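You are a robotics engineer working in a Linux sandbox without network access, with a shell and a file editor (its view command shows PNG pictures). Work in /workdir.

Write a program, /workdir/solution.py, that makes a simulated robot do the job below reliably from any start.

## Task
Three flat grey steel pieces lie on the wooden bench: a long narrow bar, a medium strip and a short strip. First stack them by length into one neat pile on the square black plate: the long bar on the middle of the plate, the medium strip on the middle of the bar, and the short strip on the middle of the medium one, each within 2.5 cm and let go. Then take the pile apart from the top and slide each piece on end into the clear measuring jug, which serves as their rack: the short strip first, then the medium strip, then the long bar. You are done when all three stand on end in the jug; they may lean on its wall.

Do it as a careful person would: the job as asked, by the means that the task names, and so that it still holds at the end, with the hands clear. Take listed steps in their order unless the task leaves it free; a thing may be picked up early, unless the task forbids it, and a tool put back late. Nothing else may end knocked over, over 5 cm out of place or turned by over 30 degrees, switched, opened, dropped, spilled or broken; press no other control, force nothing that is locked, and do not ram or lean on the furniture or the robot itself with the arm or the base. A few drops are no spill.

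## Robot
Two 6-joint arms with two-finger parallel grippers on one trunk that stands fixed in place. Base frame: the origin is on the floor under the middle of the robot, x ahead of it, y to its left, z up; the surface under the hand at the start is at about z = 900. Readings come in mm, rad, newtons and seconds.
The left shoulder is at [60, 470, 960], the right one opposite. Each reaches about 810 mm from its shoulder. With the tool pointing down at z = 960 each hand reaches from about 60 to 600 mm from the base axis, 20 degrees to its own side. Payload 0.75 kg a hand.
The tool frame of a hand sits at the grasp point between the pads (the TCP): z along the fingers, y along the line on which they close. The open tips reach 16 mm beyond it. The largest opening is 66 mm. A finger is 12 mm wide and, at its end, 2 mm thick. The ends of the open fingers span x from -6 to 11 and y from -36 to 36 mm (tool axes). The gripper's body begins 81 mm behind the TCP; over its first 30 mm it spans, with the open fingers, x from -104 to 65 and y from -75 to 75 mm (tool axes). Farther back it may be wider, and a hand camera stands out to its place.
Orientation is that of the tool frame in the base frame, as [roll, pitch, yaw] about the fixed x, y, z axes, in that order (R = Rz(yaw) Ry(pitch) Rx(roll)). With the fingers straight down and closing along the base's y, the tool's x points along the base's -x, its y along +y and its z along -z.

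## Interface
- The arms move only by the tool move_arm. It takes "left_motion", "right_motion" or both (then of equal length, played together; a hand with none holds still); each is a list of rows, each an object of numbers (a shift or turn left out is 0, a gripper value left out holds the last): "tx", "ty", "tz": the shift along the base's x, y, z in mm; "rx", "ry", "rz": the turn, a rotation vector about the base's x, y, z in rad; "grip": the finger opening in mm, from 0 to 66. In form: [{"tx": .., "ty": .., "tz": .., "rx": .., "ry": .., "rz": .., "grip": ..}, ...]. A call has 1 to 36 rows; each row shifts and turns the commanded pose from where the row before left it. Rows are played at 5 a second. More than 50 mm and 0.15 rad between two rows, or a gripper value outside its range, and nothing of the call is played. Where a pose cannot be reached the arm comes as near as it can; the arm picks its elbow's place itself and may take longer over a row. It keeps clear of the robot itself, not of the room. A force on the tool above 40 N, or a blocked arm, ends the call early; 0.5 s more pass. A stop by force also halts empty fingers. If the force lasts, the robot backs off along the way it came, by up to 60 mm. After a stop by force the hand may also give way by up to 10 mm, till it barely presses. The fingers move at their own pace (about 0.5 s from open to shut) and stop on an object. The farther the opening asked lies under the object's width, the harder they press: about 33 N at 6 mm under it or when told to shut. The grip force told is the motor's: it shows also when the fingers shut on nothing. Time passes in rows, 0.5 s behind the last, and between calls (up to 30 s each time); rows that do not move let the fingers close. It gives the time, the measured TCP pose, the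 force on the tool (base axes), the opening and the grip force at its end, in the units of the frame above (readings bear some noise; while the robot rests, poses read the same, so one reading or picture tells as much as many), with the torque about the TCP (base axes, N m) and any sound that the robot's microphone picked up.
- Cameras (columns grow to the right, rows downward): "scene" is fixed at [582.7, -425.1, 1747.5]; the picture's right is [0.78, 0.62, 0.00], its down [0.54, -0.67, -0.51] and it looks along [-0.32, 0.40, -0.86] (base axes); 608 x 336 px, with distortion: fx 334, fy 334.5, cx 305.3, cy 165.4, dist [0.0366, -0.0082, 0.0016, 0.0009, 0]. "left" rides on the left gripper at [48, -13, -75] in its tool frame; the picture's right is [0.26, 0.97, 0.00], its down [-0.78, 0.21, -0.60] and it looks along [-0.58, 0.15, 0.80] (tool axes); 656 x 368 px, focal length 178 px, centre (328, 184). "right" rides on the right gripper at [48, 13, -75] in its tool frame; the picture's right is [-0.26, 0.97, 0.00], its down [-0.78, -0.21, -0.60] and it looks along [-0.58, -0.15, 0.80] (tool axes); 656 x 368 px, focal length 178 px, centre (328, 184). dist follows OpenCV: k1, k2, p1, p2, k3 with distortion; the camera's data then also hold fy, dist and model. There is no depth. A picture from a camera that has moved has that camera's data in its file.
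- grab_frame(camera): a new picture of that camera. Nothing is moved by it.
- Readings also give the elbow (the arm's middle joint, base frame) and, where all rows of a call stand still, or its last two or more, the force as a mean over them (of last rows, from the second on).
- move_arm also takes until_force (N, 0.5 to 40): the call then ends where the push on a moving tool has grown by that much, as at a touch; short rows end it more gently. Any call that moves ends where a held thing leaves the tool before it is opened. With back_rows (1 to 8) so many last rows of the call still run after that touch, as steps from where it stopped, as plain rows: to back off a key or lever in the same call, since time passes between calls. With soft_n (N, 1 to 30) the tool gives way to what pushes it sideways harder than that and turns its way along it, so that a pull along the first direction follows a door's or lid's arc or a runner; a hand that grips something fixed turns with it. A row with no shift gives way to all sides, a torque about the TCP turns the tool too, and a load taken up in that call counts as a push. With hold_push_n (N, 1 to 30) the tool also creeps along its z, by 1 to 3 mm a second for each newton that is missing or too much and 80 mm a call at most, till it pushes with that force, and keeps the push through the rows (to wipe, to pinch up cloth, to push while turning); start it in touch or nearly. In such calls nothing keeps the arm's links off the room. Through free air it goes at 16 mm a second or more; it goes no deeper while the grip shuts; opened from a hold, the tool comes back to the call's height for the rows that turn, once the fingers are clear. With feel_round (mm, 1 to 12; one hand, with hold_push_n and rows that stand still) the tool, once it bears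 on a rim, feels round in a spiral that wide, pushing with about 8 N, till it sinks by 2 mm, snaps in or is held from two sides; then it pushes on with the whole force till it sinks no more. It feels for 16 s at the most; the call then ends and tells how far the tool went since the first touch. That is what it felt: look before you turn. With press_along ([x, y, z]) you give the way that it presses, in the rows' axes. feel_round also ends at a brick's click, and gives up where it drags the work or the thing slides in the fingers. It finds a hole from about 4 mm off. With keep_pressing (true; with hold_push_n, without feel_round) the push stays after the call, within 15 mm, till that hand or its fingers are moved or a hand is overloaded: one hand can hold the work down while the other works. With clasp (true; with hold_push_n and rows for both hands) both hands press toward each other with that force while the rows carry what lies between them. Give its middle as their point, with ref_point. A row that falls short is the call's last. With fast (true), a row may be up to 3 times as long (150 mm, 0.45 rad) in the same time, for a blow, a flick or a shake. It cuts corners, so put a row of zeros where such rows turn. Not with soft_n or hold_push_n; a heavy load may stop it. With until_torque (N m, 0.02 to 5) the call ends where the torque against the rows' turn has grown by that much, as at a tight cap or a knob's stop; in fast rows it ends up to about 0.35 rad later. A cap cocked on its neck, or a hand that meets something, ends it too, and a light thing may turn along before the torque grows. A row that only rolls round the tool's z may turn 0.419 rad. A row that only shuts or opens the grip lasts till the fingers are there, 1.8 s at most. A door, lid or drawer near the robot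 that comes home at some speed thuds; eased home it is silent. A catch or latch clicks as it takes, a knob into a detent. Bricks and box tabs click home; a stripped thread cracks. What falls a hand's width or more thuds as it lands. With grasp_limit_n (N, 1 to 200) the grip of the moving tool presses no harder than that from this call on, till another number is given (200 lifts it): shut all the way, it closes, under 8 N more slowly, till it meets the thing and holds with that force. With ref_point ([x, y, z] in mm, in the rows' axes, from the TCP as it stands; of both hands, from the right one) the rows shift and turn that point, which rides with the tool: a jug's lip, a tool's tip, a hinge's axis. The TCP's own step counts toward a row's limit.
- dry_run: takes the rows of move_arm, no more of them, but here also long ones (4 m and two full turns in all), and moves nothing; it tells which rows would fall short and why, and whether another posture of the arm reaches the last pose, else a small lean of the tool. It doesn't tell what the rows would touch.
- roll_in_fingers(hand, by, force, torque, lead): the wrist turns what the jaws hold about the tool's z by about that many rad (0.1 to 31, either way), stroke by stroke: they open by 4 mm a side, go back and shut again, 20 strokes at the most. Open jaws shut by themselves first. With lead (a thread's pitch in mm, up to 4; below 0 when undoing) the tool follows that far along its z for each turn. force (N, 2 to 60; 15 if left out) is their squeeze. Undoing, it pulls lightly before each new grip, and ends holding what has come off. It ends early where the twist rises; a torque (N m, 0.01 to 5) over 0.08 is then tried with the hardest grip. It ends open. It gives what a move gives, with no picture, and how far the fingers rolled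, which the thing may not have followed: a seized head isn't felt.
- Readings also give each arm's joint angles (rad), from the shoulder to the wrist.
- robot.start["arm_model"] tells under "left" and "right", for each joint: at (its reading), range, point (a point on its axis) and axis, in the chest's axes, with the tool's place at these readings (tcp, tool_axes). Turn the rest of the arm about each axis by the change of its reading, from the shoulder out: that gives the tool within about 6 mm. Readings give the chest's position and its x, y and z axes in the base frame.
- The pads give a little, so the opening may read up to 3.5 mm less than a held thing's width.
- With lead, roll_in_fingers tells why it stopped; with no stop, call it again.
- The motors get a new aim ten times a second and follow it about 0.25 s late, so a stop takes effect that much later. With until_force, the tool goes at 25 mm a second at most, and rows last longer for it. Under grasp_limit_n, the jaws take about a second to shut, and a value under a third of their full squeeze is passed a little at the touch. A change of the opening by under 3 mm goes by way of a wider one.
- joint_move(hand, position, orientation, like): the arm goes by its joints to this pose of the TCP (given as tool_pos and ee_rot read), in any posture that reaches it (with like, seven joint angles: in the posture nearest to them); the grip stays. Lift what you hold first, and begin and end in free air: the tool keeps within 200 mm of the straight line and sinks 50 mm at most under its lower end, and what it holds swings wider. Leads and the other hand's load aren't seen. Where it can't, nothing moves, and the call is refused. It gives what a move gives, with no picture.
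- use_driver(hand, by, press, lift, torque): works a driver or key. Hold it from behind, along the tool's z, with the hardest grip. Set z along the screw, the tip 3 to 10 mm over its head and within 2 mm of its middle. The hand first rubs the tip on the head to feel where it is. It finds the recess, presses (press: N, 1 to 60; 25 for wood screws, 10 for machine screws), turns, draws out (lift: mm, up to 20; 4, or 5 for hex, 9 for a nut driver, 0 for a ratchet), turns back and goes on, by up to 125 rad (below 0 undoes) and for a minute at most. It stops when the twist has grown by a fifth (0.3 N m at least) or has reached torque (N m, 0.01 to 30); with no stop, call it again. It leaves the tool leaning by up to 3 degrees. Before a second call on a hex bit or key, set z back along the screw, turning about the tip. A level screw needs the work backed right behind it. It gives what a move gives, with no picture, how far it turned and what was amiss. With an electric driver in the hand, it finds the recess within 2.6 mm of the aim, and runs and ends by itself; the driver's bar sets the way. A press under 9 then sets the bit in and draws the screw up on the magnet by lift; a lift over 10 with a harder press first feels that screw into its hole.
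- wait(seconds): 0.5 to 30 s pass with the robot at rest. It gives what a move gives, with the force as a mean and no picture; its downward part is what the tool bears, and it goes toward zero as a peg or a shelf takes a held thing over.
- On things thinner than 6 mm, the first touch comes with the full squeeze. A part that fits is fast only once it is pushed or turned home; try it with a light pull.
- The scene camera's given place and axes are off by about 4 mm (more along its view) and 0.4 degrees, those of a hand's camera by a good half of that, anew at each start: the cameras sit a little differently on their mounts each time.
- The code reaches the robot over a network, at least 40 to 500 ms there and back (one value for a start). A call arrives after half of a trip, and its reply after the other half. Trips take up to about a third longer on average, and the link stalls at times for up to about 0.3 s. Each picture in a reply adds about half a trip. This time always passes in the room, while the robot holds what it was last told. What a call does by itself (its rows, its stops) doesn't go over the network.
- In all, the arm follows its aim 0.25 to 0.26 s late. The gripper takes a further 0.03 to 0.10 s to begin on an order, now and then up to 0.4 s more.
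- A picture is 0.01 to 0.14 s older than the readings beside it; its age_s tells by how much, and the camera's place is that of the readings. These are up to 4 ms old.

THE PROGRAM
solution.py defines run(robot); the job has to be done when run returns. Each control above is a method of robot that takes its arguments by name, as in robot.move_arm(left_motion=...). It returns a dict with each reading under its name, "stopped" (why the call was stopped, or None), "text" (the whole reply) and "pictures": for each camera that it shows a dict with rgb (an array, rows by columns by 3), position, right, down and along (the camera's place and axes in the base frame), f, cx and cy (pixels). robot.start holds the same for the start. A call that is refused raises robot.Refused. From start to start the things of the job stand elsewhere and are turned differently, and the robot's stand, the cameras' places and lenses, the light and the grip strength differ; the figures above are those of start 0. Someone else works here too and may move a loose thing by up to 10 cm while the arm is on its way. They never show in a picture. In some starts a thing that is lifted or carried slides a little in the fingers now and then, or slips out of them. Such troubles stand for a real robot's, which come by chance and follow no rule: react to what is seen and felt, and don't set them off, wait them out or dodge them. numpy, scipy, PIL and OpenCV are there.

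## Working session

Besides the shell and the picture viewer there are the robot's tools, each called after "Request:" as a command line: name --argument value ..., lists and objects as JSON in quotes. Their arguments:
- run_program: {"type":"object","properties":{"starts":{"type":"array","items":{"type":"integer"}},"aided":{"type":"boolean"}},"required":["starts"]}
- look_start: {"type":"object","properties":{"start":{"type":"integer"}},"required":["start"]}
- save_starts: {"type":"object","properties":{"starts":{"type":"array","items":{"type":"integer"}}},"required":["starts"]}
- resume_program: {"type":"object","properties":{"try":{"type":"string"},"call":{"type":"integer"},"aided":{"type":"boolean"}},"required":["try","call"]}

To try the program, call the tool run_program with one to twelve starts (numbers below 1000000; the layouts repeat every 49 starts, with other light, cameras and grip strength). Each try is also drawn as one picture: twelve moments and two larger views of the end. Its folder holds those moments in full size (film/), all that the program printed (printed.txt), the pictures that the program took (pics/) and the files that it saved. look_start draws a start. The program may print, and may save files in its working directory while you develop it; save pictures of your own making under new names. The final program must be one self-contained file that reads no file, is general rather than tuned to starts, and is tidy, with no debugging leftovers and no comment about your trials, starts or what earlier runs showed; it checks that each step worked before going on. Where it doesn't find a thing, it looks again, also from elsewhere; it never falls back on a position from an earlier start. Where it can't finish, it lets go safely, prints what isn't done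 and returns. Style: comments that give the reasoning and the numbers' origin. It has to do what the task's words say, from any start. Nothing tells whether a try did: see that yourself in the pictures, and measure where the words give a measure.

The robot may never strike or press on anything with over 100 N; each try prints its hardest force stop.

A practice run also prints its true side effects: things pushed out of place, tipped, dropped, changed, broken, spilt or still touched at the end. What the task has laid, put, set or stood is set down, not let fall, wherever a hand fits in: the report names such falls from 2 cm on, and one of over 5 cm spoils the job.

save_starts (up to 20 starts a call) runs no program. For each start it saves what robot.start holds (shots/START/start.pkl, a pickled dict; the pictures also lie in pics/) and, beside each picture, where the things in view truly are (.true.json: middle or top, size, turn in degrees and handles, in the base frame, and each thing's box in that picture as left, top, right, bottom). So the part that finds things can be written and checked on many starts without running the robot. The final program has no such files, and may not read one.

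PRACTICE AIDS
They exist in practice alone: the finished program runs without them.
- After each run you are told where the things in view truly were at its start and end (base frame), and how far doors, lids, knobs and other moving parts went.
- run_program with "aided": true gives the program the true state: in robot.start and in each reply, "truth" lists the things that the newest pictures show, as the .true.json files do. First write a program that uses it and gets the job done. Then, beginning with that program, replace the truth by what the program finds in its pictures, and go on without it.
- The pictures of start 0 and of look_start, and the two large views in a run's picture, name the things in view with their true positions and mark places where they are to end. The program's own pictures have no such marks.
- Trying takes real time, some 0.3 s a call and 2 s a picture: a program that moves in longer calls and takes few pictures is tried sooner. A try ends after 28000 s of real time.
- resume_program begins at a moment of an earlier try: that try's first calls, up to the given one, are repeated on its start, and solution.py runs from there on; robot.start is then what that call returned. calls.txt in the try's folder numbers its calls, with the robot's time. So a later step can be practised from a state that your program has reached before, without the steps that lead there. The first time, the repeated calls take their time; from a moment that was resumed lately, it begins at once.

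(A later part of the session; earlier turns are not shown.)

```bash
cd /workdir; sed -n 341,680p src/p4.py; cat src/devhook.py
```

```text
        grip, seen = self.approach(hand, plan, [name])
        if name not in seen or world.lying_on(name):
            raise Stuck(f"the {name} does not lie as it did")
        on_bench = planner.tip_level(name) == BENCH
        if not on_bench:
            # On a pile the fingers must stop within the piece's 8 mm, so they feel its top first.
            top = world.height_at(name, carry(grip, Held.TIPS[None])[0])
            hand.grip(6)
            touch = hand.descend(shifted(grip, UP * (top - tip_height(grip))), 7.0)
            if touch is None or touch > 7:
                raise Stuck(f"the {name} does not lie at the height thought")
            world.feel(side, top)
            hand.slide(-35 * grip[:3, 2])
            grip = shifted(grip, UP * (top - SIZE[name][2] + SPARE - tip_height(grip)))
        # Each finger comes down in the middle of the free space on its side.
        left, right = np.clip((planner.finger_room(name, grip) - 4) / 2, 1.5, 8.0)
        grip = shifted(grip, grip[:3, 1] * (left - right) / 2)
        hand.grip(SIZE[name][1] + left + right)
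        touch = hand.descend(grip, 8.0 if on_bench else 0.0)
        if touch is not None and touch > 4.5:
            raise Stuck(f"a finger has come down on something beside the {name}")
        if touch is not None and on_bench:
            world.feel(side, BENCH)
        place = world.place(name)
        if name not in hand.look([name]) or length((world.place(name) - place)[:2]) > 8:
            raise Stuck(f"the {name} has moved from between the fingers")
        hand.grip(0, LOOSE[name] if offset else FIRM)
        if not hand.holds(name):
            raise Stuck(f"the fingers have missed the {name}")
        hand.held = Held.between(name, hand.pose, world.frame(name))
        del world.lying[name]

    def let_go(self, hand):
        """Open the fingers on a piece that lies flat, draw back, and see where it lies."""
        name, frame = hand.held.name, hand.pose @ hand.held.frame
        self.world.put(name, [frame[0, 3], frame[1, 3], np.arctan2(frame[1, 0], frame[0, 0])], 4.0)
        hand.held = None
        hand.grip(SIZE[name][1] + 16)
        hand.back_off()
        hand.grip(OPEN)
        if name not in hand.look([name]):
            raise Stuck(f"the {name} does not lie where it was put")

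    def put(self, hand, aim, watched=()):
        """Set a level piece down on the place that `aim` gives; the `watched` things bear on that."""
        world, held = self.world, hand.held

        def plan():
            frames = [world.lying_frame(held.name, place, world.resting(held.name, place))
                      for place in (aim(), aim() + UP * np.pi)]
            poses = np.array(frames) @ np.linalg.inv(held.frame)
            return poses, self.planner.hovering(hand.side, poses, hand.width + 16, held)

        goal, seen = self.approach(hand, plan, watched)
        if watched and not seen:  # the load hides too much, so look from aside
            if not self.inspect(hand.side, world.place(PLATE), watched, []):
                raise Stuck("the plate does not lie as it did")
            goal, _ = self.approach(hand, plan, ())
        # If the pile is gone from under it, the piece goes on down to the bench.
        touch = hand.descend(goal, tip_height(goal) - BENCH + 10)
        if touch is None or touch > 20:
            raise Stuck(f"the {held.name} does not come to rest where it should")
        self.let_go(hand)

    def stand_up(self, hand, swing):
        """Raise the pinched end until the piece hangs at about this swing, then clamp it."""
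        name, planner = hand.held.name, self.planner
        for poses in np.split(planner.lift(hand.side, name, hand.pose, swing), 4):
            hand.play(poses)
        hand.settle(poses[-1], 6.0)
        force = LOOSE[name]
        for _ in range(4):
            tilt = yaw_and_tilt(hand.pose)[1]
            hand.held = Held(name, tilt - HANG, hand.held.ahead, hand.held.above)
            hand.gauge(hand.picture())
            hang = tilt - hand.held.swing
            if hang > 2 * HANG:
                force *= 0.8
                hand.grip(0, force)
            elif hand.held.swing < swing - 7 * DEG:
                hand.held = Held(name, swing + hang - HANG, hand.held.ahead, hand.held.above)
                hand.glide(planner.retilt(hand.side, hand.pose, hand.held, swing + hang))
            else:
                break
        hand.grip(0)

    def lay_down(self, hand, spots, ahead=0.0):
        """Lay what a hand holds on the best of the spots, `ahead` being the cost of going on from each."""
        planner, held = self.planner, hand.held
        flat, upright, cost = planner.laying(hand.side, held, spots)
        total = cost + (ahead + length(spots[:, :2] - hand.pose[:2, 3]) / 40)[:, None] + 1e6 * (cost > LIMIT)
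        best = np.unravel_index(np.argmin(total), total.shape)
        if not held.hangs:
            return self.put(hand, lambda: spots[best[0]])
        # The foot is stood on the bench, and the loosened hand swings down about it.
        hand.travel(shifted(upright[best], 30 * UP))
        if hand.lower(lambda height: shifted(upright[best], height * UP), held.foot, 25.0) is None:
            raise Stuck(f"the {held.name} does not come to stand on the bench")
        hand.grip(0, LOOSE[held.name])
        arc = planner.arc(flat[best], SIZE[held.name][0] / 2 + held.ahead, 1.0, held.swing + HANG)
        for poses in np.array_split(arc[9:0:-1], 4):
            hand.play(poses)
        hand.descend(flat[best], 10.0)
        hand.held = Held(held.name, yaw_and_tilt(hand.pose)[1] - np.pi / 2, held.ahead, held.above)
        self.let_go(hand)

    def shove(self, side, name, which):
        """Push a piece over the bench with the shut fingers, out of a place where it cannot be pinched."""
        hand, planner = self.use(side), self.planner
        start, seen = self.approach(hand, lambda: [v[which] for v in planner.shoving(side, name)], [name])
        if name not in seen:
            raise Stuck(f"the {name} does not lie as it did")
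        _, shift, place = (v[which] for v in planner.shoves(name))
        hand.grip(3)
        touch = hand.descend(start, 8.0)
        if touch is None or touch > 4.5:
            raise Stuck(f"the fingers do not find the bench beside the {name}")
        hand.slide(shift + UP, 5.0)
        self.world.put(name, place, 8.0)
        hand.back_off()
        hand.grip(OPEN)
        if name not in hand.look([name]):
            self.take_stock()

    def relay(self, name, onward, direct=np.inf):
        """Move a piece to another place if it goes on from there for less than `direct`."""
        if direct < RELAY:
            return False
        cost, side, kind, detail, spots, ahead = self.planner.relay(name, onward)
        if cost + RELAY >= direct:
            return False
        hand = self.hands[side]
        if kind == "shove":
            self.shove(side, name, detail)
            return True
        if kind == "end":
            self.pick(side, name, self.planner.end_offset(name))
            self.stand_up(hand, detail)
        else:
            self.pick(side, name, 0.0, detail)
            hand.back_off()
        self.lay_down(hand, spots, ahead)
        return True

    def uncover(self, names):
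        """Move the topmost of these pieces out of the way, if there is any."""
        for name in reversed(self.world.flat_things()):
            if name in names:
                if not self.relay(name, lambda spots: 0.0):
                    raise Stuck(f"the {name} is in the way and out of reach")
                return True
        return False

    # -- the pile

    def piled(self, name):
        """Whether a piece lies well within the 25 mm allowed, and squarely enough to bear the next."""
        world = self.world
        off = world.place(name) - world.place(UNDER[name])
        along, across = np.abs(off[:2] @ turn(2, world.place(name)[2])[:2, :2])
        return (abs(world.lying[name][0] - self.planner.pile_height(name)) < 1 and np.hypot(along, across) < 17
                and (name == BAR or across < 9 and abs(wrap(off[2], np.pi)) < 10 * DEG))

    def build_pile(self):
        """Do one handling toward the pile. Returns whether it is finished."""
        world, planner = self.world, self.planner
        name = next((name for name in PIECES if not self.piled(name)), None)
        if name is None:
            self.pile_was_built = True
            return True
        under, later = UNDER[name], PIECES[PIECES.index(name) + 1:]
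        if self.uncover([other for other in later if other in world.lying_on(name) + world.lying_on(PLATE)]):
            return False
        yaw = planner.pile_yaw() if name == BAR else None

        def aim():
            return np.r_[world.place(under)[:2], yaw] if name == BAR else world.place(under)

        put = {side: planner.piling(side, name, aim()) for side in self.hands}
        direct, side = min(((planner.picks(s, name, 0.0)[1] + put[s]).min(), s) for s in self.hands)
        if not self.relay(name, lambda spots: np.minimum.reduce([
                (planner.grips(s, name, spots, BENCH, 0.0)[1] + put[s]).min((-2, -1)) for s in self.hands]), direct):
            self.pick(side, name, 0.0, put[side])
            self.hands[side].back_off()
            self.put(self.hands[side], aim, [PLATE, *PIECES[:PIECES.index(name)]])
        return False

    # -- the jug

    def choose_racking(self):
        """The arm and the heading for all three pieces, so that they come to lean like books."""
        choices = []
        for side in self.hands:
            cost, yaw = self.planner.rack_yaw(side)
            cost += sum(min(self.planner.picks(side, name, self.planner.end_offset(name))[1].min(), 1.5 * RELAY)
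                        for name in PIECES if name not in self.racked)
            choices.append((cost, side, yaw))
        return min(choices)[1:]

    def rack_next(self):
        """Do one handling toward the jug. Returns whether all three stand in it."""
        planner = self.planner
        name = next((name for name in reversed(PIECES) if name not in self.racked), None)
        if name is None:
            return True
        if self.uncover(self.world.lying_on(name)):
            return False
        if not self.racked or planner.best_swing(self.racking[0], name, self.racking[1])[0] > LIMIT:
            self.racking = self.choose_racking()
        (side, yaw), offset = self.racking, planner.end_offset(name)
        if not self.relay(name, lambda spots: planner.grips(side, name, spots, BENCH, offset)[1].min((-2, -1)),
                          planner.picks(side, name, offset)[1].min()):
            self.pick(side, name, offset)
            self.stand_up(self.hands[side], planner.best_swing(side, name, yaw)[1])
            self.slide_in(self.hands[side], yaw)
            self.check_rack(side, name)
        return False

    def slide_in(self, hand, yaw):
        """Stand the hanging piece on the jug's floor and let go of it."""
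        world, planner, name = self.world, self.planner, hand.held.name
        world.jug_content = max(world.jug_content, JUG_RIM)
        views, seen, misses = [], set(), 0
        for _ in range(8):
            cost, lean = planner.slide_in(hand.side, hand.held, yaw)
            if cost > 2 * LIMIT:
                raise Stuck("the jug stands out of reach")

            def way(height):  # after a miss the foot goes nearer to the wall, behind the pieces before it
                return planner.in_jug(held, yaw, JUG_FLOOR + height, lean, FOOT - 6 * (misses % 3))

            held, place = hand.held, world.place(JUG)
            hand.travel(way(ENTRY))
            seen |= self.overview([JUG])
            if not seen:  # from here the hand's camera cannot see the jug
                seen = self.inspect(hand.side, place, [JUG], views)
                continue
            if length((world.place(JUG) - place)[:2]) > 8:
                continue
            hand.gauge(hand.picture())
            held = hand.held
            hand.settle(way(ENTRY), 3.0)
            way_out = way(np.linspace(-22.0, ENTRY, 100))
            try:  # it takes some 20 N to wedge the foot in between the wall and the foot before it
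                touch = hand.lower(way, held.foot, 22.0, 10.0 if self.racked else 3.5)
                if touch is not None and touch < 22 + 6 * misses:
                    self.racked.append(name)
                    hand.held = None
                    # Within the rim the fingers have room to open by 3 mm a side.
                    hand.grip(SIZE[name][1] + (20 if name == BAR else 6))
                    return
            finally:
                hand.follow(way_out[np.argmin(length((way_out - hand.pose)[:, :3, 3])):75 if not hand.held else 100], 12.0)
            misses += 1
        raise Stuck(f"the {name} does not go into the jug")

    def check_rack(self, side, name):
        """See that the jug still stands, and that the piece has not come to lie beside it."""
        world = self.world
        world.jug_content = max(world.jug_content, JUG_FLOOR + SIZE[name][0])
        self.hands[side].grip(OPEN)
        self.use(None)
        world.lose(name, world.place(JUG))
        seen = self.overview([JUG, name])
        if name in seen:  # the scene camera is too far off to be believed alone
            world.lose(name, world.place(name))
            if self.inspect(side, world.place(name), [name], []):
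                self.racked.remove(name)
                raise Stuck(f"the {name} lies beside the jug")
        if JUG not in seen and not self.inspect(side, world.place(JUG), [JUG], []):
            raise Stuck("the jug does not stand as it did")

    # -- when something goes wrong

    def free_hands(self):
        """Get the hands clear of what they are at, and lay down what they hold."""
        for hand in self.hands.values():
            if not hand.held and self.planner.floor_room(hand.pose, None) < 20:
                hand.grip(OPEN)
            if self.planner.floor_room(hand.pose, hand.held) < 20:
                hand.back_off()
            if hand.held:
                self.lay_down(hand, self.planner.free_spots(hand.held.name, hand.pose[:3, 3]))
            hand.grip(OPEN)

    def persist(self, step):
        """Repeat a step until it reports that it is finished, taking stock after each mishap."""
        troubles, shaken = [], False
        for _ in range(HANDLINGS):
            try:
                if shaken:
                    self.free_hands()
                    self.take_stock()
                    self.study_jug()
                    shaken = False
                if step():
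                    return
            except Stuck as stuck:
                troubles, shaken = troubles + [str(stuck)], True
                if troubles[-REPEATS:] == [str(stuck)] * REPEATS:
                    raise
                print(f"Trying again: {stuck}.")
        raise Stuck("too much keeps going wrong")

    def wind_up(self):
        """End with empty hands that are clear of everything."""
        for _ in range(3):
            try:
                self.free_hands()
                self.use(None)
                return
            except Stuck as stuck:
                print(f"While putting the arms away: {stuck}.")
        for hand in self.hands.values():
            with contextlib.suppress(Stuck):
                if hand.held:  # there is no way to a free spot, so it goes straight down
                    start, room = hand.pose, self.planner.floor_room(hand.pose, hand.held)
                    hand.lower(lambda height: shifted(start, (height - room) * UP), Held.TIPS, 40.0)
                    hand.held = None
                    hand.grip(OPEN)
                    hand.back_off()


def run(robot):
    job = Job(robot)
    try:
        for step in (job.survey, job.build_pile, job.rack_next):
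            job.persist(step)
        print("Done: the pile was built, and all three pieces stand in the jug.")
    except Stuck as stuck:
        undone = [] if job.pile_was_built else ["building the pile"]
        undone += [f"standing the {name} in the jug" for name in reversed(PIECES) if name not in job.racked]
        print(f"Given up: {stuck}. Not done: {', '.join(undone) or 'seeing that the jug still stands'}.")
    job.wind_up()


# ---- practice logging (not part of the final file)
import pickle as _pk, time as _tm, traceback as _tb, copy as _cp
np.set_printoptions(precision=1, suppress=True, linewidth=220)
_TN={BAR:'sawn flat bar',MEDIUM:'long butt strip',SHORT:'short butt strip',PLATE:'scaly cover plate',JUG:'water jug'}
_L=dict(calls=[],looks=[],lines=[],T={},clock=0.,job=None)
def _log(*a): _L['lines'].append(f"[{len(_L['calls']):3d} {_L['clock']:5.0f}] "+' '.join(str(x) for x in a))
def _tplace(n):
    t=_L['T'][_TN[n]];c=np.array(t['centre'],float);a=np.radians(t['yaw'])
    if n==JUG:c=c-14.5*heading(a)
    return np.array([c[0],c[1],a])
def _errs(w):
    return ' '.join(f"{n[:3]}{(lambda d:np.r_[d[:2],wrap(d[2],np.pi/(2 if n==PLATE else 1))/DEG*(n!=JUG)])(w.place(n)-_tplace(n))}" for n in w.lying if _TN[n] in _L['T'])
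class _Robot:
    def __init__(s,r): s._r=r;s.start=r.start;s.Refused=r.Refused;s._note(r.start)
    def _note(s,rep):
        for t in rep.get('truth') or []: _L['T'][t['name']]=t
        _L['clock']=rep.get('clock',_L['clock'])
    def __getattr__(s,k):
        def f(**kw):
            rep=getattr(s._r,k)(**kw);s._note(rep)
            _L['calls'].append((k,kw,{a:b for a,b in rep.items() if a not in('pictures',)}))
            if rep.get('stopped'): _log('STOPPED',rep['stopped'][:90])
            return rep
        return f
def _snap(w):
    c=_cp.copy(w);c.loads={k:_hd(v) for k,v in w.loads.items()};return _pk.loads(_pk.dumps({k:v for k,v in c.__dict__.items() if k!='arms'}))
def _hd(h): return None if h is None else (h.name,float(h.swing),float(h.ahead),float(h.above))
_pi=Picture.__init__
def _pinit(s,source,data,opening=OPEN,held=None): _pi(s,source,data,opening,held);s.data=dict(data)
Picture.__init__=_pinit
_st,_rl,_ga,_rf=World.study,World.relocate,World.gauge,World.refine
def _study(w,pic,wanted):
    e=dict(kind='study',source=pic.source,data=pic.data,opening=pic.opening,held=_hd(pic.held),wanted=list(wanted),before=_snap(w),T=dict(_L['T']),call=len(_L['calls']));_L['looks'].append(e)
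    _L['sc']=[];_L['found']={};t0=_tm.process_time();c0=w.camera(pic);seen=_st(w,pic,wanted);e['after']=_snap(w)
    _log(f"  look#{len(_L['looks'])-1}",pic.source,'cam',(w.camera(pic)-c0)[:3,3],'conf',','.join(sorted((n or 'f')[:3] for n in _L['found'])),' '.join(_L['sc']),'seen',','.join(sorted(n[:3] for n in seen)),_errs(w),'H%d'%w.handle_bearings().sum(),'%.1fs'%(_tm.process_time()-t0))
    return seen
def _relocate(w,pic,n):
    r=_rl(w,pic,n);d=w.place(n)-r[1];_L['sc'].append(f"{n[:3]}={r[0]:.2f}"+(f"/{length(d[:2]):.0f}" if n in w.lying else ''));return r
def _refine(w,pic,st):
    f=_rf(w,pic,st);_L['found']=f;return f
def _gauge(w,pic,held,sw):
    _L['looks'].append(dict(kind='gauge',source=pic.source,data=pic.data,opening=pic.opening,held=_hd(held),before=_snap(w),T=dict(_L['T']),call=len(_L['calls'])))
    h=_ga(w,pic,held,sw);T=w.tool(pic);t=_L['T'].get(_TN[held.name]);g=h or held
    _log(f"  gauge#{len(_L['looks'])-1} {'ok' if h else 'FAILED'} tilt {yaw_and_tilt(T)[1]/DEG:.0f} swing {held.swing/DEG:.0f}->{g.swing/DEG:.1f} ahead {held.ahead:.0f}->{g.ahead:.1f} above {g.above:.1f}",*(('true hang',round(90-t['tilt'],1),'err',(T@g.frame)[:3,3]-t['centre']) if t else ()))
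    return h
World.study,World.relocate,World.gauge,World.refine=_study,_relocate,_gauge,_refine
def _short(x):
    if isinstance(x,Hand): return x.side
    if isinstance(x,np.ndarray) and x.shape==(4,4): return f"{np.round(x[:3,3])} yt{np.round(np.array(yaw_and_tilt(x))/DEG)}"
    if callable(x) or isinstance(x,np.ndarray) and x.size>4: return ''
    if isinstance(x,float): return f'{x:.2f}'
    return str(x)
def _wrap(cls,name,after=None):
    f=getattr(cls,name)
    def g(s,*a,**k):
        if after is None: _log(name,getattr(s,'side',''),*map(_short,a))
        r=f(s,*a,**k)
        if after: _log(after(s,a,r))
        return r
    setattr(cls,name,g)
for _n in('pick','put','stand_up','lay_down','slide_in','check_rack','shove','take_stock','let_go','free_hands'): _wrap(Job,_n)
def _true(s):
    t=s.held and _L['T'].get(_TN[s.held.name]);return f" held err {(s.pose@s.held.frame)[:3,3]-t['centre']} tilt {t['tilt']} z {t['foot_top_z']}" if t else ''
_wrap(Hand,'travel',lambda s,a,r:f"  travel {s.side} {_short(a[0])} off {(s.pose-a[0])[:3,3]} room {s.planner.room(s.side,s.pose,s.width,s.held):.0f} el {s.angles[2]/DEG:.0f}"+_true(s))
_wrap(Hand,'lower',lambda s,a,r:f"  lower -> {r if r is None else round(r,1)} off {(s.pose-a[0](0.))[:3,3]} el {s.angles[2]/DEG:.0f}"+_true(s))
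_wrap(Hand,'grip',lambda s,a,r:f"  grip {a} -> {s.width}"+_true(s))
_wrap(Planner,'relay',lambda s,a,r:f"  relay? {a[0]} {[_short(x) for x in r[:4]]}")
_wrap(Job,'choose_racking',lambda s,a,r:f"racking {r[0]} {r[1]/DEG:.0f}")
_run=run
def run(robot):
    import builtins
    global print
    def print(*a): builtins.print(f"[{_L['clock']:.0f}]",*a);_log('PRINT',*a)
    t0=_tm.process_time()
    try: _run(_Robot(robot))
    except Exception: print(_tb.format_exc())
    finally:
        if _L['T']: builtins.print('END',*[(n[:3],_L['T'][_TN[n]]['tilt'],_L['T'][_TN[n]]['foot_top_z'][0],int(length((np.array(_L['T'][_TN[n]]['centre'])-_tplace(JUG))[:2]))) for n in PIECES])
        builtins.print('calls',len(_L['calls']),'looks',len(_L['looks']),'cpu %.0f'%(_tm.process_time()-t0))
        open('log.txt','w').write('\n'.join(_L['lines'])+'\n')
        _pk.dump(dict(start={k:v for k,v in robot.start.items()},calls=_L['calls'],looks=_L['looks']),open('log.pkl','wb'))
```

Request:
run_program --starts '[0,17,6,32]' --aided true

```text
start 0: the program ran to its end; ended at 651 s after 443 calls; force stops 0; side effects: none; picture: runs/017_start0/film.png
truly, at the start (base frame, mm): sawn flat bar middle [341.0, -247.0, 905.0], turned 180.0 degrees; scaly cover plate middle [390.0, -137.0, 903.0], turned 180.0 degrees; long butt strip middle [469.0, -309.0, 904.0], turned 180.0 degrees; short butt strip middle [384.0, 268.0, 904.0], turned 180.0 degrees; water jug middle [349.0, 60.0, 972.0], turned -136.0 degrees; sanding block middle [700.0, -467.0, 915.0], turned 180.0 degrees
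truly, at the end (base frame, mm): sawn flat bar middle [364.0, 89.0, 1004.0], turned 71.0 degrees; scaly cover plate middle [390.0, -137.0, 903.0], turned 180.0 degrees; long butt strip middle [363.0, 76.0, 969.0], turned 68.0 degrees; short butt strip middle [366.0, 79.0, 954.0], turned -107.0 degrees; vice jaw middle [255.0, 770.0, 970.0], slid to -0.0 (shut 0.0, open 80.0); vice screw bar middle [180.0, 770.0, 946.0], turned to -0.0 degrees (shut 0.0, open 200.0)
truly, parts that move: vice jaw slides from 0 (shut) to 80 (open) mm: -0 at the start, -0 to -0 on the way, -0 at the end; vice screw bar turns from 0 (shut) to 200 (open) degrees: -0 at the start, -0 to -0 on the way, -0 at the end; right fitting bench drawer slides from 0 (shut) to 415 (open) mm: 0 at the start, 0 to 0 on the way, 0 at the end
[353] Trying again: the short strip has slipped out of the fingers.
[647] Done: the pile was built, and all three pieces stand in the jug.
END ('lon', 124, 910.0, 20) ('med', 124, 904.0, 8) ('sho', 127, 904.0, 13)
calls 443 looks 50 cpu 62

start 17: the program ran to its end; ended at 506 s after 332 calls; force stops 0; side effects: none; picture: runs/017_start17/film.png
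truly, at the start (base frame, mm): sawn flat bar middle [637.0, -246.0, 905.0], turned -180.0 degrees; scaly cover plate middle [612.0, -94.0, 903.0], turned -158.0 degrees; long butt strip middle [562.0, -341.0, 904.0], turned -180.0 degrees; short butt strip middle [607.0, 320.0, 904.0], turned -180.0 degrees; water jug middle [596.0, 189.0, 972.0], turned 170.0 degrees
truly, at the end (base frame, mm): sawn flat bar middle [615.0, -94.0, 911.0], turned -144.0 degrees; scaly cover plate middle [612.0, -94.0, 903.0], turned -159.0 degrees; long butt strip middle [621.0, -95.0, 920.0], turned -145.0 degrees; short butt strip middle [613.0, 185.0, 951.0], turned -47.0 degrees; jug top [610.0, 187.0, 904.0], turned 171.0 degrees
truly, parts that move: vice jaw slides from 0 (shut) to 80 (open) mm: -0 at the start, -0 to -0 on the way, -0 at the end; vice screw bar turns from 0 (shut) to 200 (open) degrees: -0 at the start, -0 to -0 on the way, -0 at the end; left fitting bench drawer slides from 0 (shut) to 415 (open) mm: 0 at the start, 0 to 0 on the way, 0 at the end; right fitting bench drawer slides from 0 (shut) to 415 (open) mm: 0 at the start, 0 to 0 on the way, 0 at the end
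[437] Trying again: the short strip lies beside the jug.
[448] Trying again: the right hand cannot get to its place.
[457] Trying again: the right hand cannot get to its place.
[467] Trying again: the right hand cannot get to its place.
[476] Trying again: the right hand cannot get to its place.
[485] Trying again: the right hand cannot get to its place.
[495] Given up: the right hand cannot get to its place. Not done: standing the short strip in the jug, standing the medium strip in the jug, standing the long bar in the jug.
END ('lon', 0, 906.0, 280) ('med', 0, 916.0, 281) ('sho', 133, 904.0, 3)
calls 332 looks 44 cpu 95

start 6: the program ran to its end; ended at 361 s after 260 calls; force stops 3, the hardest at 40 N; side effects: none; picture: runs/017_start6/film.png
truly, at the start (base frame, mm): sawn flat bar middle [335.0, -123.0, 905.0], turned 180.0 degrees; scaly cover plate middle [483.0, 38.0, 903.0], turned -9.0 degrees; long butt strip middle [430.0, -230.0, 904.0], turned 180.0 degrees; short butt strip middle [407.0, 307.0, 904.0], turned 180.0 degrees; jug top [420.0, 198.0, 904.0], turned 0.0 degrees; water jug middle [435.0, 198.0, 972.0], turned 0.0 degrees
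truly, at the end (base frame, mm): sawn flat bar middle [487.0, 35.0, 911.0], turned -163.0 degrees; scaly cover plate middle [483.0, 38.0, 903.0], turned -9.0 degrees; long butt strip middle [467.0, 28.0, 920.0], turned -163.0 degrees; short butt strip middle [424.0, 196.0, 951.0], turned -36.0 degrees; jug top [421.0, 197.0, 904.0], turned 0.0 degrees; water jug middle [436.0, 197.0, 972.0], turned 0.0 degrees; tin of primer middle [750.0, -10.0, 958.0], turned 180.0 degrees; lid middle [750.0, -10.0, 1019.0], turned 180.0 degrees; steel offcut middle [735.0, 187.0, 918.0], turned 30.0 degrees; steel offcut middle [737.0, 233.0, 918.0], turned -110.0 degrees; scrap dish middle [760.0, 210.0, 921.0], turned 180.0 degrees; steel offcut middle [787.0, 186.0, 918.0], turned -40.0 degrees; sanding block middle [700.0, -312.0, 915.0], turned 180.0 degrees
truly, parts that move: vice jaw slides from 0 (shut) to 80 (open) mm: -0 at the start, -0 to -0 on the way, -0 at the end
[342] Trying again: the left arm does not reach so far.
[342] Trying again: the left hand cannot get to its place.
[342] Trying again: the left hand cannot get to its place.
[342] Trying again: the left hand cannot get to its place.
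[342] Trying again: the left hand cannot get to its place.
[342] Trying again: the left hand cannot get to its place.
[342] Given up: the left hand cannot get to its place. Not done: standing the medium strip in the jug, standing the long bar in the jug.
[342] While putting the arms away: the left hand cannot get to its place.
[342] While putting the arms away: the left hand cannot get to its place.
[342] While putting the arms away: the left hand cannot get to its place.
END ('lon', 0, 906.0, 174) ('med', 0, 916.0, 175) ('sho', 132, 904.0, 2)
calls 260 looks 28 cpu 52

start 32: the program ran to its end; ended at 641 s after 556 calls; force stops 0; side effects: none; picture: runs/017_start32/film.png
truly, at the start (base frame, mm): sawn flat bar middle [511.0, -278.0, 905.0], turned -180.0 degrees; scaly cover plate middle [525.0, -123.0, 903.0], turned 27.0 degrees; long butt strip middle [495.0, -432.0, 904.0], turned -180.0 degrees; short butt strip middle [473.0, 171.0, 904.0], turned -180.0 degrees; jug top [480.0, 60.0, 904.0], turned 0.0 degrees; water jug middle [495.0, 60.0, 972.0], turned 0.0 degrees
truly, at the end (base frame, mm): sawn flat bar middle [497.0, 51.0, 1006.0], turned 158.0 degrees; scaly cover plate middle [525.0, -123.0, 903.0], turned 27.0 degrees; long butt strip middle [486.0, 59.0, 969.0], turned 160.0 degrees; short butt strip middle [490.0, 58.0, 955.0], turned 160.0 degrees
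truly, parts that move: vice jaw slides from 0 (shut) to 80 (open) mm: -0 at the start, -0 to -0 on the way, -0 at the end; right fitting bench drawer slides from 0 (shut) to 415 (open) mm: 0 at the start, 0 to 0 on the way, 0 at the end; left fitting bench drawer slides from 0 (shut) to 415 (open) mm: 0 at the start, 0 to 0 on the way, 0 at the end; vice screw bar turns from 0 (shut) to 200 (open) degrees: -0 at the start, -0 to -0 on the way, -0 at the end
[558] Trying again: the long bar has slipped out of the fingers.
[639] Done: the pile was built, and all three pieces stand in the jug.
END ('lon', 123, 911.0, 18) ('med', 123, 904.0, 4) ('sho', 126, 904.0, 9)
calls 556 looks 59 cpu 73
```

```bash
cd /workdir/runs; f(){ cut -c1-230 | sed 's/np.float64//; s/pla\[.*H/H/'; }; grep -n "slide_in" 017_start17/log.txt; awk '/slide_in/{p=1} p' 017_start17/log.txt | head -40 | f; echo; tail -42 017_start6/log.txt | f
```

```text
121:[268   380] slide_in  left -0.69
[268   380] slide_in  left -0.69
[271   387]   travel left [ 591.  196. 1193.] yt[-40.  64.] off [-0.3 -0.1 -0.5] room 29 el 54 held err [-12.1   2.8  -0.5] tilt 80 z [1075.0, 1195.0]
[272   387]   look#34 scene cam [ 0.2 -0.   0.1] conf jug,lon  seen jug H1 0.2s
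[273   387]   gauge#35 ok tilt 64 swing 64->53.5 ahead 48->47.5 above -4.0 true hang 10 err [-5.6 -2.7  0.4]
[296   413]   lower -> 10.1 off [-2.5  1.1 10.6] el 51 held err [-6.1 -3.  -0.6] tilt 102 z [914.0, 1034.0]
[297   415]   grip (56,) -> 55.9
[300   420] check_rack  left short strip
[301   422]   grip (66.0,) -> 66.0
[304   428]   travel left [ 300.  560. 1180.] yt[-0. 20.] off [-2.1 -0.4  3. ] room 392 el 82
[305   428]   look#36 scene cam [-0.  -0.1 -0.4] conf jug,lon,med,sho sho=0.87 seen jug,sho H1 0.9s
[308   437]   travel left [ 468.   82. 1116.] yt[-45.  40.] off [-0.6  1.3 -0.1] room 92 el 55
[309   437]   look#37 left cam [ 1.7 -0.3 -1.8] conf f,jug,lon,med,sho sho=0.83 seen sho H1 1.5s
[309   437] PRINT Trying again: the short strip lies beside the jug.
[309   437] free_hands 
[310   440]   grip (66.0,) -> 66.0
[311   441]   grip (66.0,) -> 65.9
[311   441] take_stock 
[314   448]   travel left [ 300.  560. 1180.] yt[-0. 20.] off [ 0.2  1.5 -1.1] room 392 el 82
[315   448]   look#38 scene cam [-0.   0.  -0.4] conf jug,lon,med,sho sho=0.77/17 seen jug,lon,med,pla,sho H1 0.6s
[315   448] racking left -40
[315   448]   relay? short strip ['162.92', 'right', 'middle', '']
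[315   448] pick  right short strip 0.00 
[315   448] PRINT Trying again: the right hand cannot get to its place.
[315   448] free_hands 
[316   456]   grip (66.0,) -> 66.0
[317   457]   grip (66.0,) -> 65.9
[317   457] take_stock 
[318   457]   look#39 scene cam [-0.  -0.  -0.4] conf jug,lon,med,sho  seen jug,lon,med,pla,sho H1 0.2s
[318   457] racking left -40
[318   457]   relay? short strip ['162.88', 'right', 'middle', '']
[318   457] pick  right short strip 0.00 
[318   457] PRINT Trying again: the right hand cannot get to its place.
[318   457] free_hands 
[319   466]   grip (66.0,) -> 66.0
[320   467]   grip (66.0,) -> 65.9
[320   467] take_stock 
[321   467]   look#40 scene cam [-0.   0.  -0.3] conf jug,lon,med,sho  seen jug,lon,med,pla,sho H1 0.3s
[321   467] racking left -40
[321   467]   relay? short strip ['162.86', 'right', 'middle', '']
[321   467] pick  right short strip 0.00 

[238   335]   look#27 left cam [-1.4 -0.6 -0.2] conf f,jug,med,pla  seen med H3 0.4s
[239   337]   grip (0, 14.0) -> 49.9
[239   337] stand_up  left 0.52
[242   342] PRINT Trying again: the left arm does not reach so far.
[242   342] free_hands 
[242   342] lay_down  left 
[242   342] put  left 
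[242   342] PRINT Trying again: the left hand cannot get to its place.
[242   342] free_hands 
[242   342] lay_down  left 
[242   342] put  left 
[242   342] PRINT Trying again: the left hand cannot get to its place.
[242   342] free_hands 
[242   342] lay_down  left 
[242   342] put  left 
[242   342] PRINT Trying again: the left hand cannot get to its place.
[242   342] free_hands 
[242   342] lay_down  left 
[242   342] put  left 
[242   342] PRINT Trying again: the left hand cannot get to its place.
[242   342] free_hands 
[242   342] lay_down  left 
[242   342] put  left 
[242   342] PRINT Trying again: the left hand cannot get to its place.
[242   342] free_hands 
[242   342] lay_down  left 
[242   342] put  left 
[242   342] PRINT Given up: the left hand cannot get to its place. Not done: standing the medium strip in the jug, standing the long bar in the jug.
[242   342] free_hands 
[242   342] lay_down  left 
[242   342] put  left 
[242   342] PRINT While putting the arms away: the left hand cannot get to its place.
[242   342] free_hands 
[242   342] lay_down  left 
[242   342] put  left 
[242   342] PRINT While putting the arms away: the left hand cannot get to its place.
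[242   342] free_hands 
[242   342] lay_down  left 
[242   342] put  left 
[242   342] PRINT While putting the arms away: the left hand cannot get to its place.
[257   357]   lower -> 2.4 off [ 1.  -0.2  2.4] el 48 held err [-5.3  2.2  3.4] tilt 0 z [916.0, 924.0]
[258   358]   grip (66.0,) -> 65.8
```

```bash
cd /workdir; export OMP_NUM_THREADS=1; cat lk.py | head -50; python lk.py 017_start17 36 37
```

```text
"""replay logged looks: python lk.py run idx...  (-r: rerun study; -p plain)"""
import sys,pickle,time
exec(open('t1.py').read().split("if __name__")[0]);exec(open('src/p3.py').read())
def world_of(L,snap):
    w=World({h:Arm(h,L['start']) for h in('left','right')});w.__dict__.update(pickle.loads(pickle.dumps(snap)));w.loads={k:held_of(v) for k,v in w.loads.items()};return w
def held_of(t): return None if t is None else Held(*t)
def pic_of(e): return Picture(e['source'],e['data'],e['opening'],held_of(e['held']))
if __name__=='__main__':
    a=[x for x in sys.argv[1:] if not x.startswith('-')];L=pickle.load(open(a[0]+'/log.pkl','rb'));ims=[]
    for i in map(int,a[1:]):
        e=L['looks'][i];pic=pic_of(e)
        if '-r' in sys.argv and e['kind']=='study':
            w=world_of(L,e['before']);print(i,w.study(pic,e['wanted']),errs(w,e['T']) if e['T'] else '')
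        else: w=world_of(L,e.get('after',e['before']));w2=world_of(L,e['before']);w2.prepare(pic)
        im=pic.rgb[:,:,::-1].clip(0,255).astype(np.uint8).copy() if '-p' in sys.argv else show(w,pic)
        cv2.putText(im,str(i),(5,18),0,.6,(0,255,255),2);ims.append(cv2.resize(im,(656,368)))
    cv2.imwrite('dev/a.png',mont(ims,3 if len(ims)>4 else 2))Traceback (most recent call last):
  File "/workdir/lk.py", line 9, in <module>
    a=[x for x in sys.argv[1:] if not x.startswith('-')];L=pickle.load(open(a[0]+'/log.pkl','rb'));ims=[]
                                                                       ~~~~^^^^^^^^^^^^^^^^^^^^^^
FileNotFoundError: [Errno 2] No such file or directory: '017_start17/log.pkl'
```

View /workdir/dev/a.png

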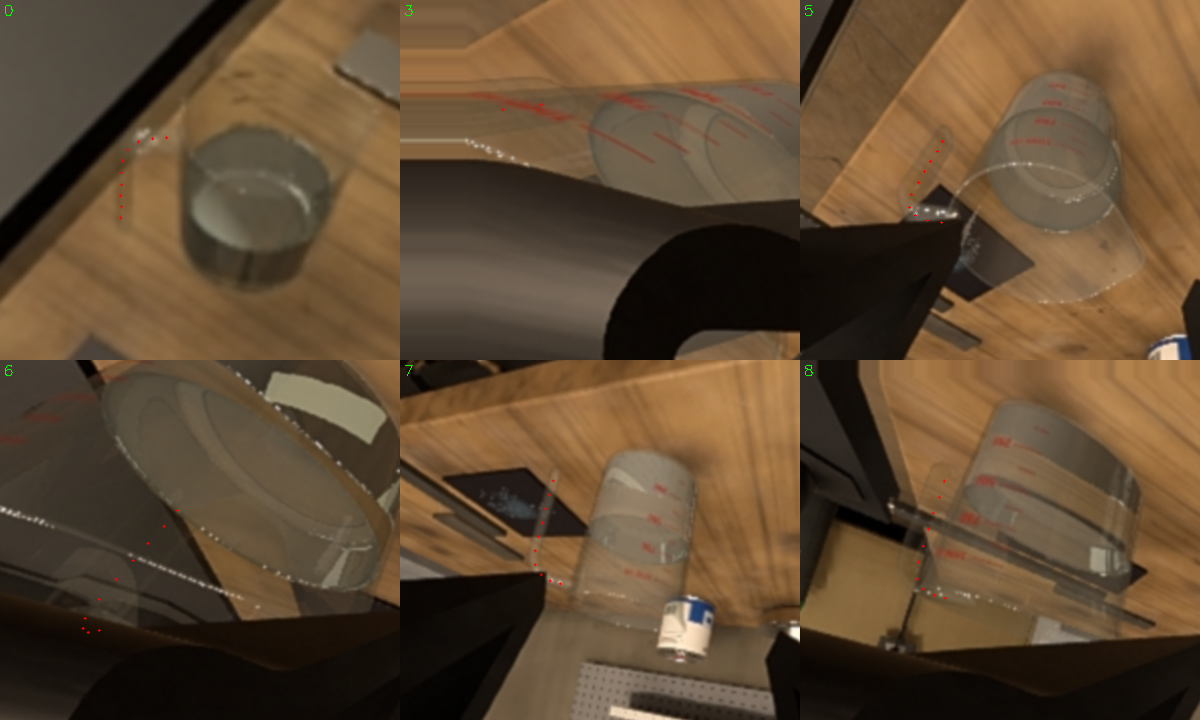

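```bash
cd /workdir; export OMP_NUM_THREADS=1; python lk.py runs/017_start17 36 37
```

```text
(no output)
```

View /workdir/dev/a.png

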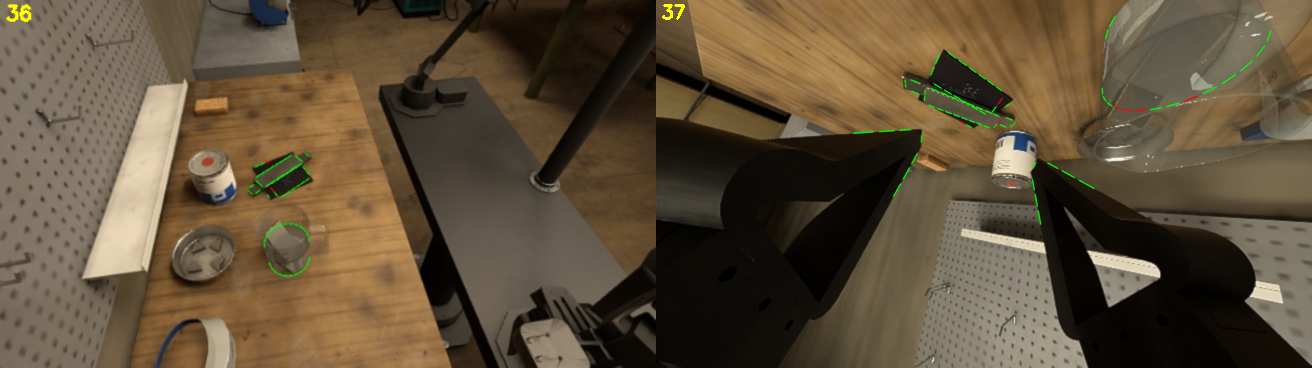

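```bash
cd /workdir; export OMP_NUM_THREADS=1; f(){ cut -c1-230 | sed 's/np.float64//; s/pla\[.*H/H/'; }; awk '/racking/{p=1} p' runs/017_start6/log.txt | head -42 | f; cat cl.py | head -30; python cl.py runs/017_start6 238 246
```

```text
[148   225] racking left -37
[148   225] pick  left short strip -40.00
[151   230]   travel left [412.  13. 975.] yt[17. 45.] off [-0.6  0.4  1.1] room 42 el 42
[152   230]   look#20 left cam [-0.6 -0.4 -0.2] conf f,jug,pla,sho  seen sho H3 0.4s
[153   232]   grip (6,) -> 6.4
[159   238]   lower -> 2.0 off [ 0.3 -0.5  4.5] el 41
[161   241]   grip ((66.0),) -> 66.1
[166   246]   lower -> None off [-3.4 -1.4  0.2] el 43
[167   246]   look#21 left cam [-0.3 -0.2  0.4] conf f,pla,sho  seen sho H3 0.2s
[168   249]   grip (0, 12.0) -> 50.0
[168   249] stand_up  left 0.35
[173   256]   gauge#22 ok tilt 45 swing 30->29.7 ahead 43->50.4 above -2.4 true hang 15 err [-4.4  1.7 -4.2]
[174   257]   grip (0,) -> 49.9 held err [-4.8  2.  -3.5] tilt 75 z [950.0, 1068.0]
[174   257] slide_in  left -0.65
[175   259] STOPPED stopped in row 4 (left hand): the force on the tool passed its limit at 40 N (the readings
[177   262] STOPPED stopped in row 6 (left hand): the force on the tool passed its limit at 40 N (the readings
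[179   266] STOPPED stopped in row 5 (left hand): the force on the tool passed its limit at 40 N (the readings
[183   274]   travel left [ 405.  208. 1199.] yt[-37.  30.] off [ 0.5 -0.7 -0.2] room 30 el 58 held err [-6.1 -0.1 -3.2] tilt 89 z [1077.0, 1198.0]
[184   274]   look#23 scene cam [-0.  -0.   0.1] conf jug,lon,med,pla  seen jug H3 0.2s
[185   274]   gauge#24 ok tilt 30 swing 30->29.3 ahead 50->46.8 above -2.7 true hang 1 err [-5.7 -0.   0.7]
[208   296]   lower -> 0.4 off [ 0.9 -1.3  0.4] el 78 held err [-5.5  0.5 -0.9] tilt 101 z [904.0, 1023.0]
[209   297]   grip (56,) -> 55.7
[212   302] check_rack  left short strip
[213   303]   grip (66.0,) -> 65.8
[216   308]   travel left [ 300.  560. 1180.] yt[-0. 20.] off [1.1 0.9 0.7] room 307 el 84
[217   308]   look#25 scene cam [-0.   0.  -0.1] conf jug,lon,med,pla sho=0.68 seen jug H3 0.7s
[217   308] pick  left medium strip -47.00
[221   319]   travel left [404.  12. 967.] yt[17. 45.] off [ 1.4 -0.7 -0.1] room 45 el 44
[222   319]   look#26 left cam [0.8 0.6 0.5] conf f,jug,lon,med,pla  seen med H3 0.3s
[223   321]   grip (6,) -> 5.4
[230   327]   lower -> 1.7 off [-0.5 -1.1  1.7] el 45
[232   330]   grip ((66.0),) -> 65.9
[237   335]   lower -> None off [-0.6  1.2  0.4] el 46
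[238   335]   look#27 left cam [-1.4 -0.6 -0.2] conf f,jug,med,pla  seen med H3 0.4s
[239   337]   grip (0, 14.0) -> 49.9
[239   337] stand_up  left 0.52
[242   342] PRINT Trying again: the left arm does not reach so far.
[242   342] free_hands 
[242   342] lay_down  left 
[242   342] put  left 
[242   342] PRINT Trying again: the left hand cannot get to its place.
[242   342] free_hands 
import pickle,sys,numpy as np
np.set_printoptions(precision=1,suppress=True,linewidth=220)
L=pickle.load(open(sys.argv[1]+'/log.pkl','rb'));a,b=int(sys.argv[2]),int(sys.argv[3]);last={}
for i,(k,kw,r) in enumerate(L['calls']):
    h='left' if 'left_motion' in kw else 'right' if 'right_motion' in kw else None
    if h and a<=i+1<=b:
        rows=kw[h+'_motion'];d=np.array([[q.get(x,0) for x in('tx','ty','tz','rx','ry','rz')] for q in rows]).sum(0);p=np.array(r[h+'_tool_pos'])
        T={t['name']:t for t in r.get('truth') or []}
        print(i+1,h[0],len(rows),'cmd',d[:3],d[3:]*57.3,'got',p-last[h],'at',p,'F',r[h+'_contact_force'],'w',r[h+'_gripper_width'],rows[0].get('grip',''),*[(n[:5],T[n]['centre'],T[n].get('tilt')) for n in T if any(n.startswith(x) for x in sys.argv[4:])])
    elif a<=i+1<=b: print(i+1,k,kw)
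    for s in('left','right'):
        if s+'_tool_pos' in r: last[s]=np.array(r[s+'_tool_pos'])
238 grab_frame {'camera': 'left'}
239 l 1 cmd [0 0 0] [0. 0. 0.] got [ 0.9 -1.  -1.5] at [436.1  13.8 930.3] F [2.0, -7.3, 5.2] w 49.9 0.0
240 l 3 cmd [-6.1 -1.6 68.8] [-2.5 -1.1 -0.4] got [-3.6  0.  33.3] at [432.5  13.8 963.6] F [1.0, 0.9, -13.6] w 49.9 
241 l 4 cmd [-7.3 -0.8 43.8] [-0.6 -1.  -0.1] got [-4.2 -4.  48.3] at [ 428.3    9.8 1011.9] F [-0.4, 4.6, -13.0] w 49.9 
242 l 4 cmd [-12.   -4.    7.6] [2.  0.6 0.2] got [-15.7  -3.2  26.6] at [ 412.6    6.6 1038.5] F [-10.0, 26.4, -14.1] w 49.8 
243 l 7 cmd [  1.9   1.2 -32.1] [-0.5  0.3  0.1] got [ -0.1  -2.6 -37.8] at [ 412.5    4.  1000.7] F [10.5, -28.0, 2.5] w 49.9 
244 l 2 cmd [1.  5.5 1.9] [-2.1  0.1  0.8] got [ 1.4  4.6 -5.7] at [413.9   8.6 995. ] F [13.8, -32.9, 0.7] w 49.9 
245 l 1 cmd [ -2.7  -6.3 -18.8] [ 2.7  0.4 -0.6] got [-0.7  0.5 -0.5] at [413.2   9.1 994.5] F [-8.1, 23.1, -8.4] w 49.9 
246 l 1 cmd [-1.3 -2.4 -2.5] [ 0.2 -0.2  0.1] got [-1.2 -1.6 -0.4] at [412.    7.5 994.1] F [-11.8, 29.3, -8.8] w 49.9 
```

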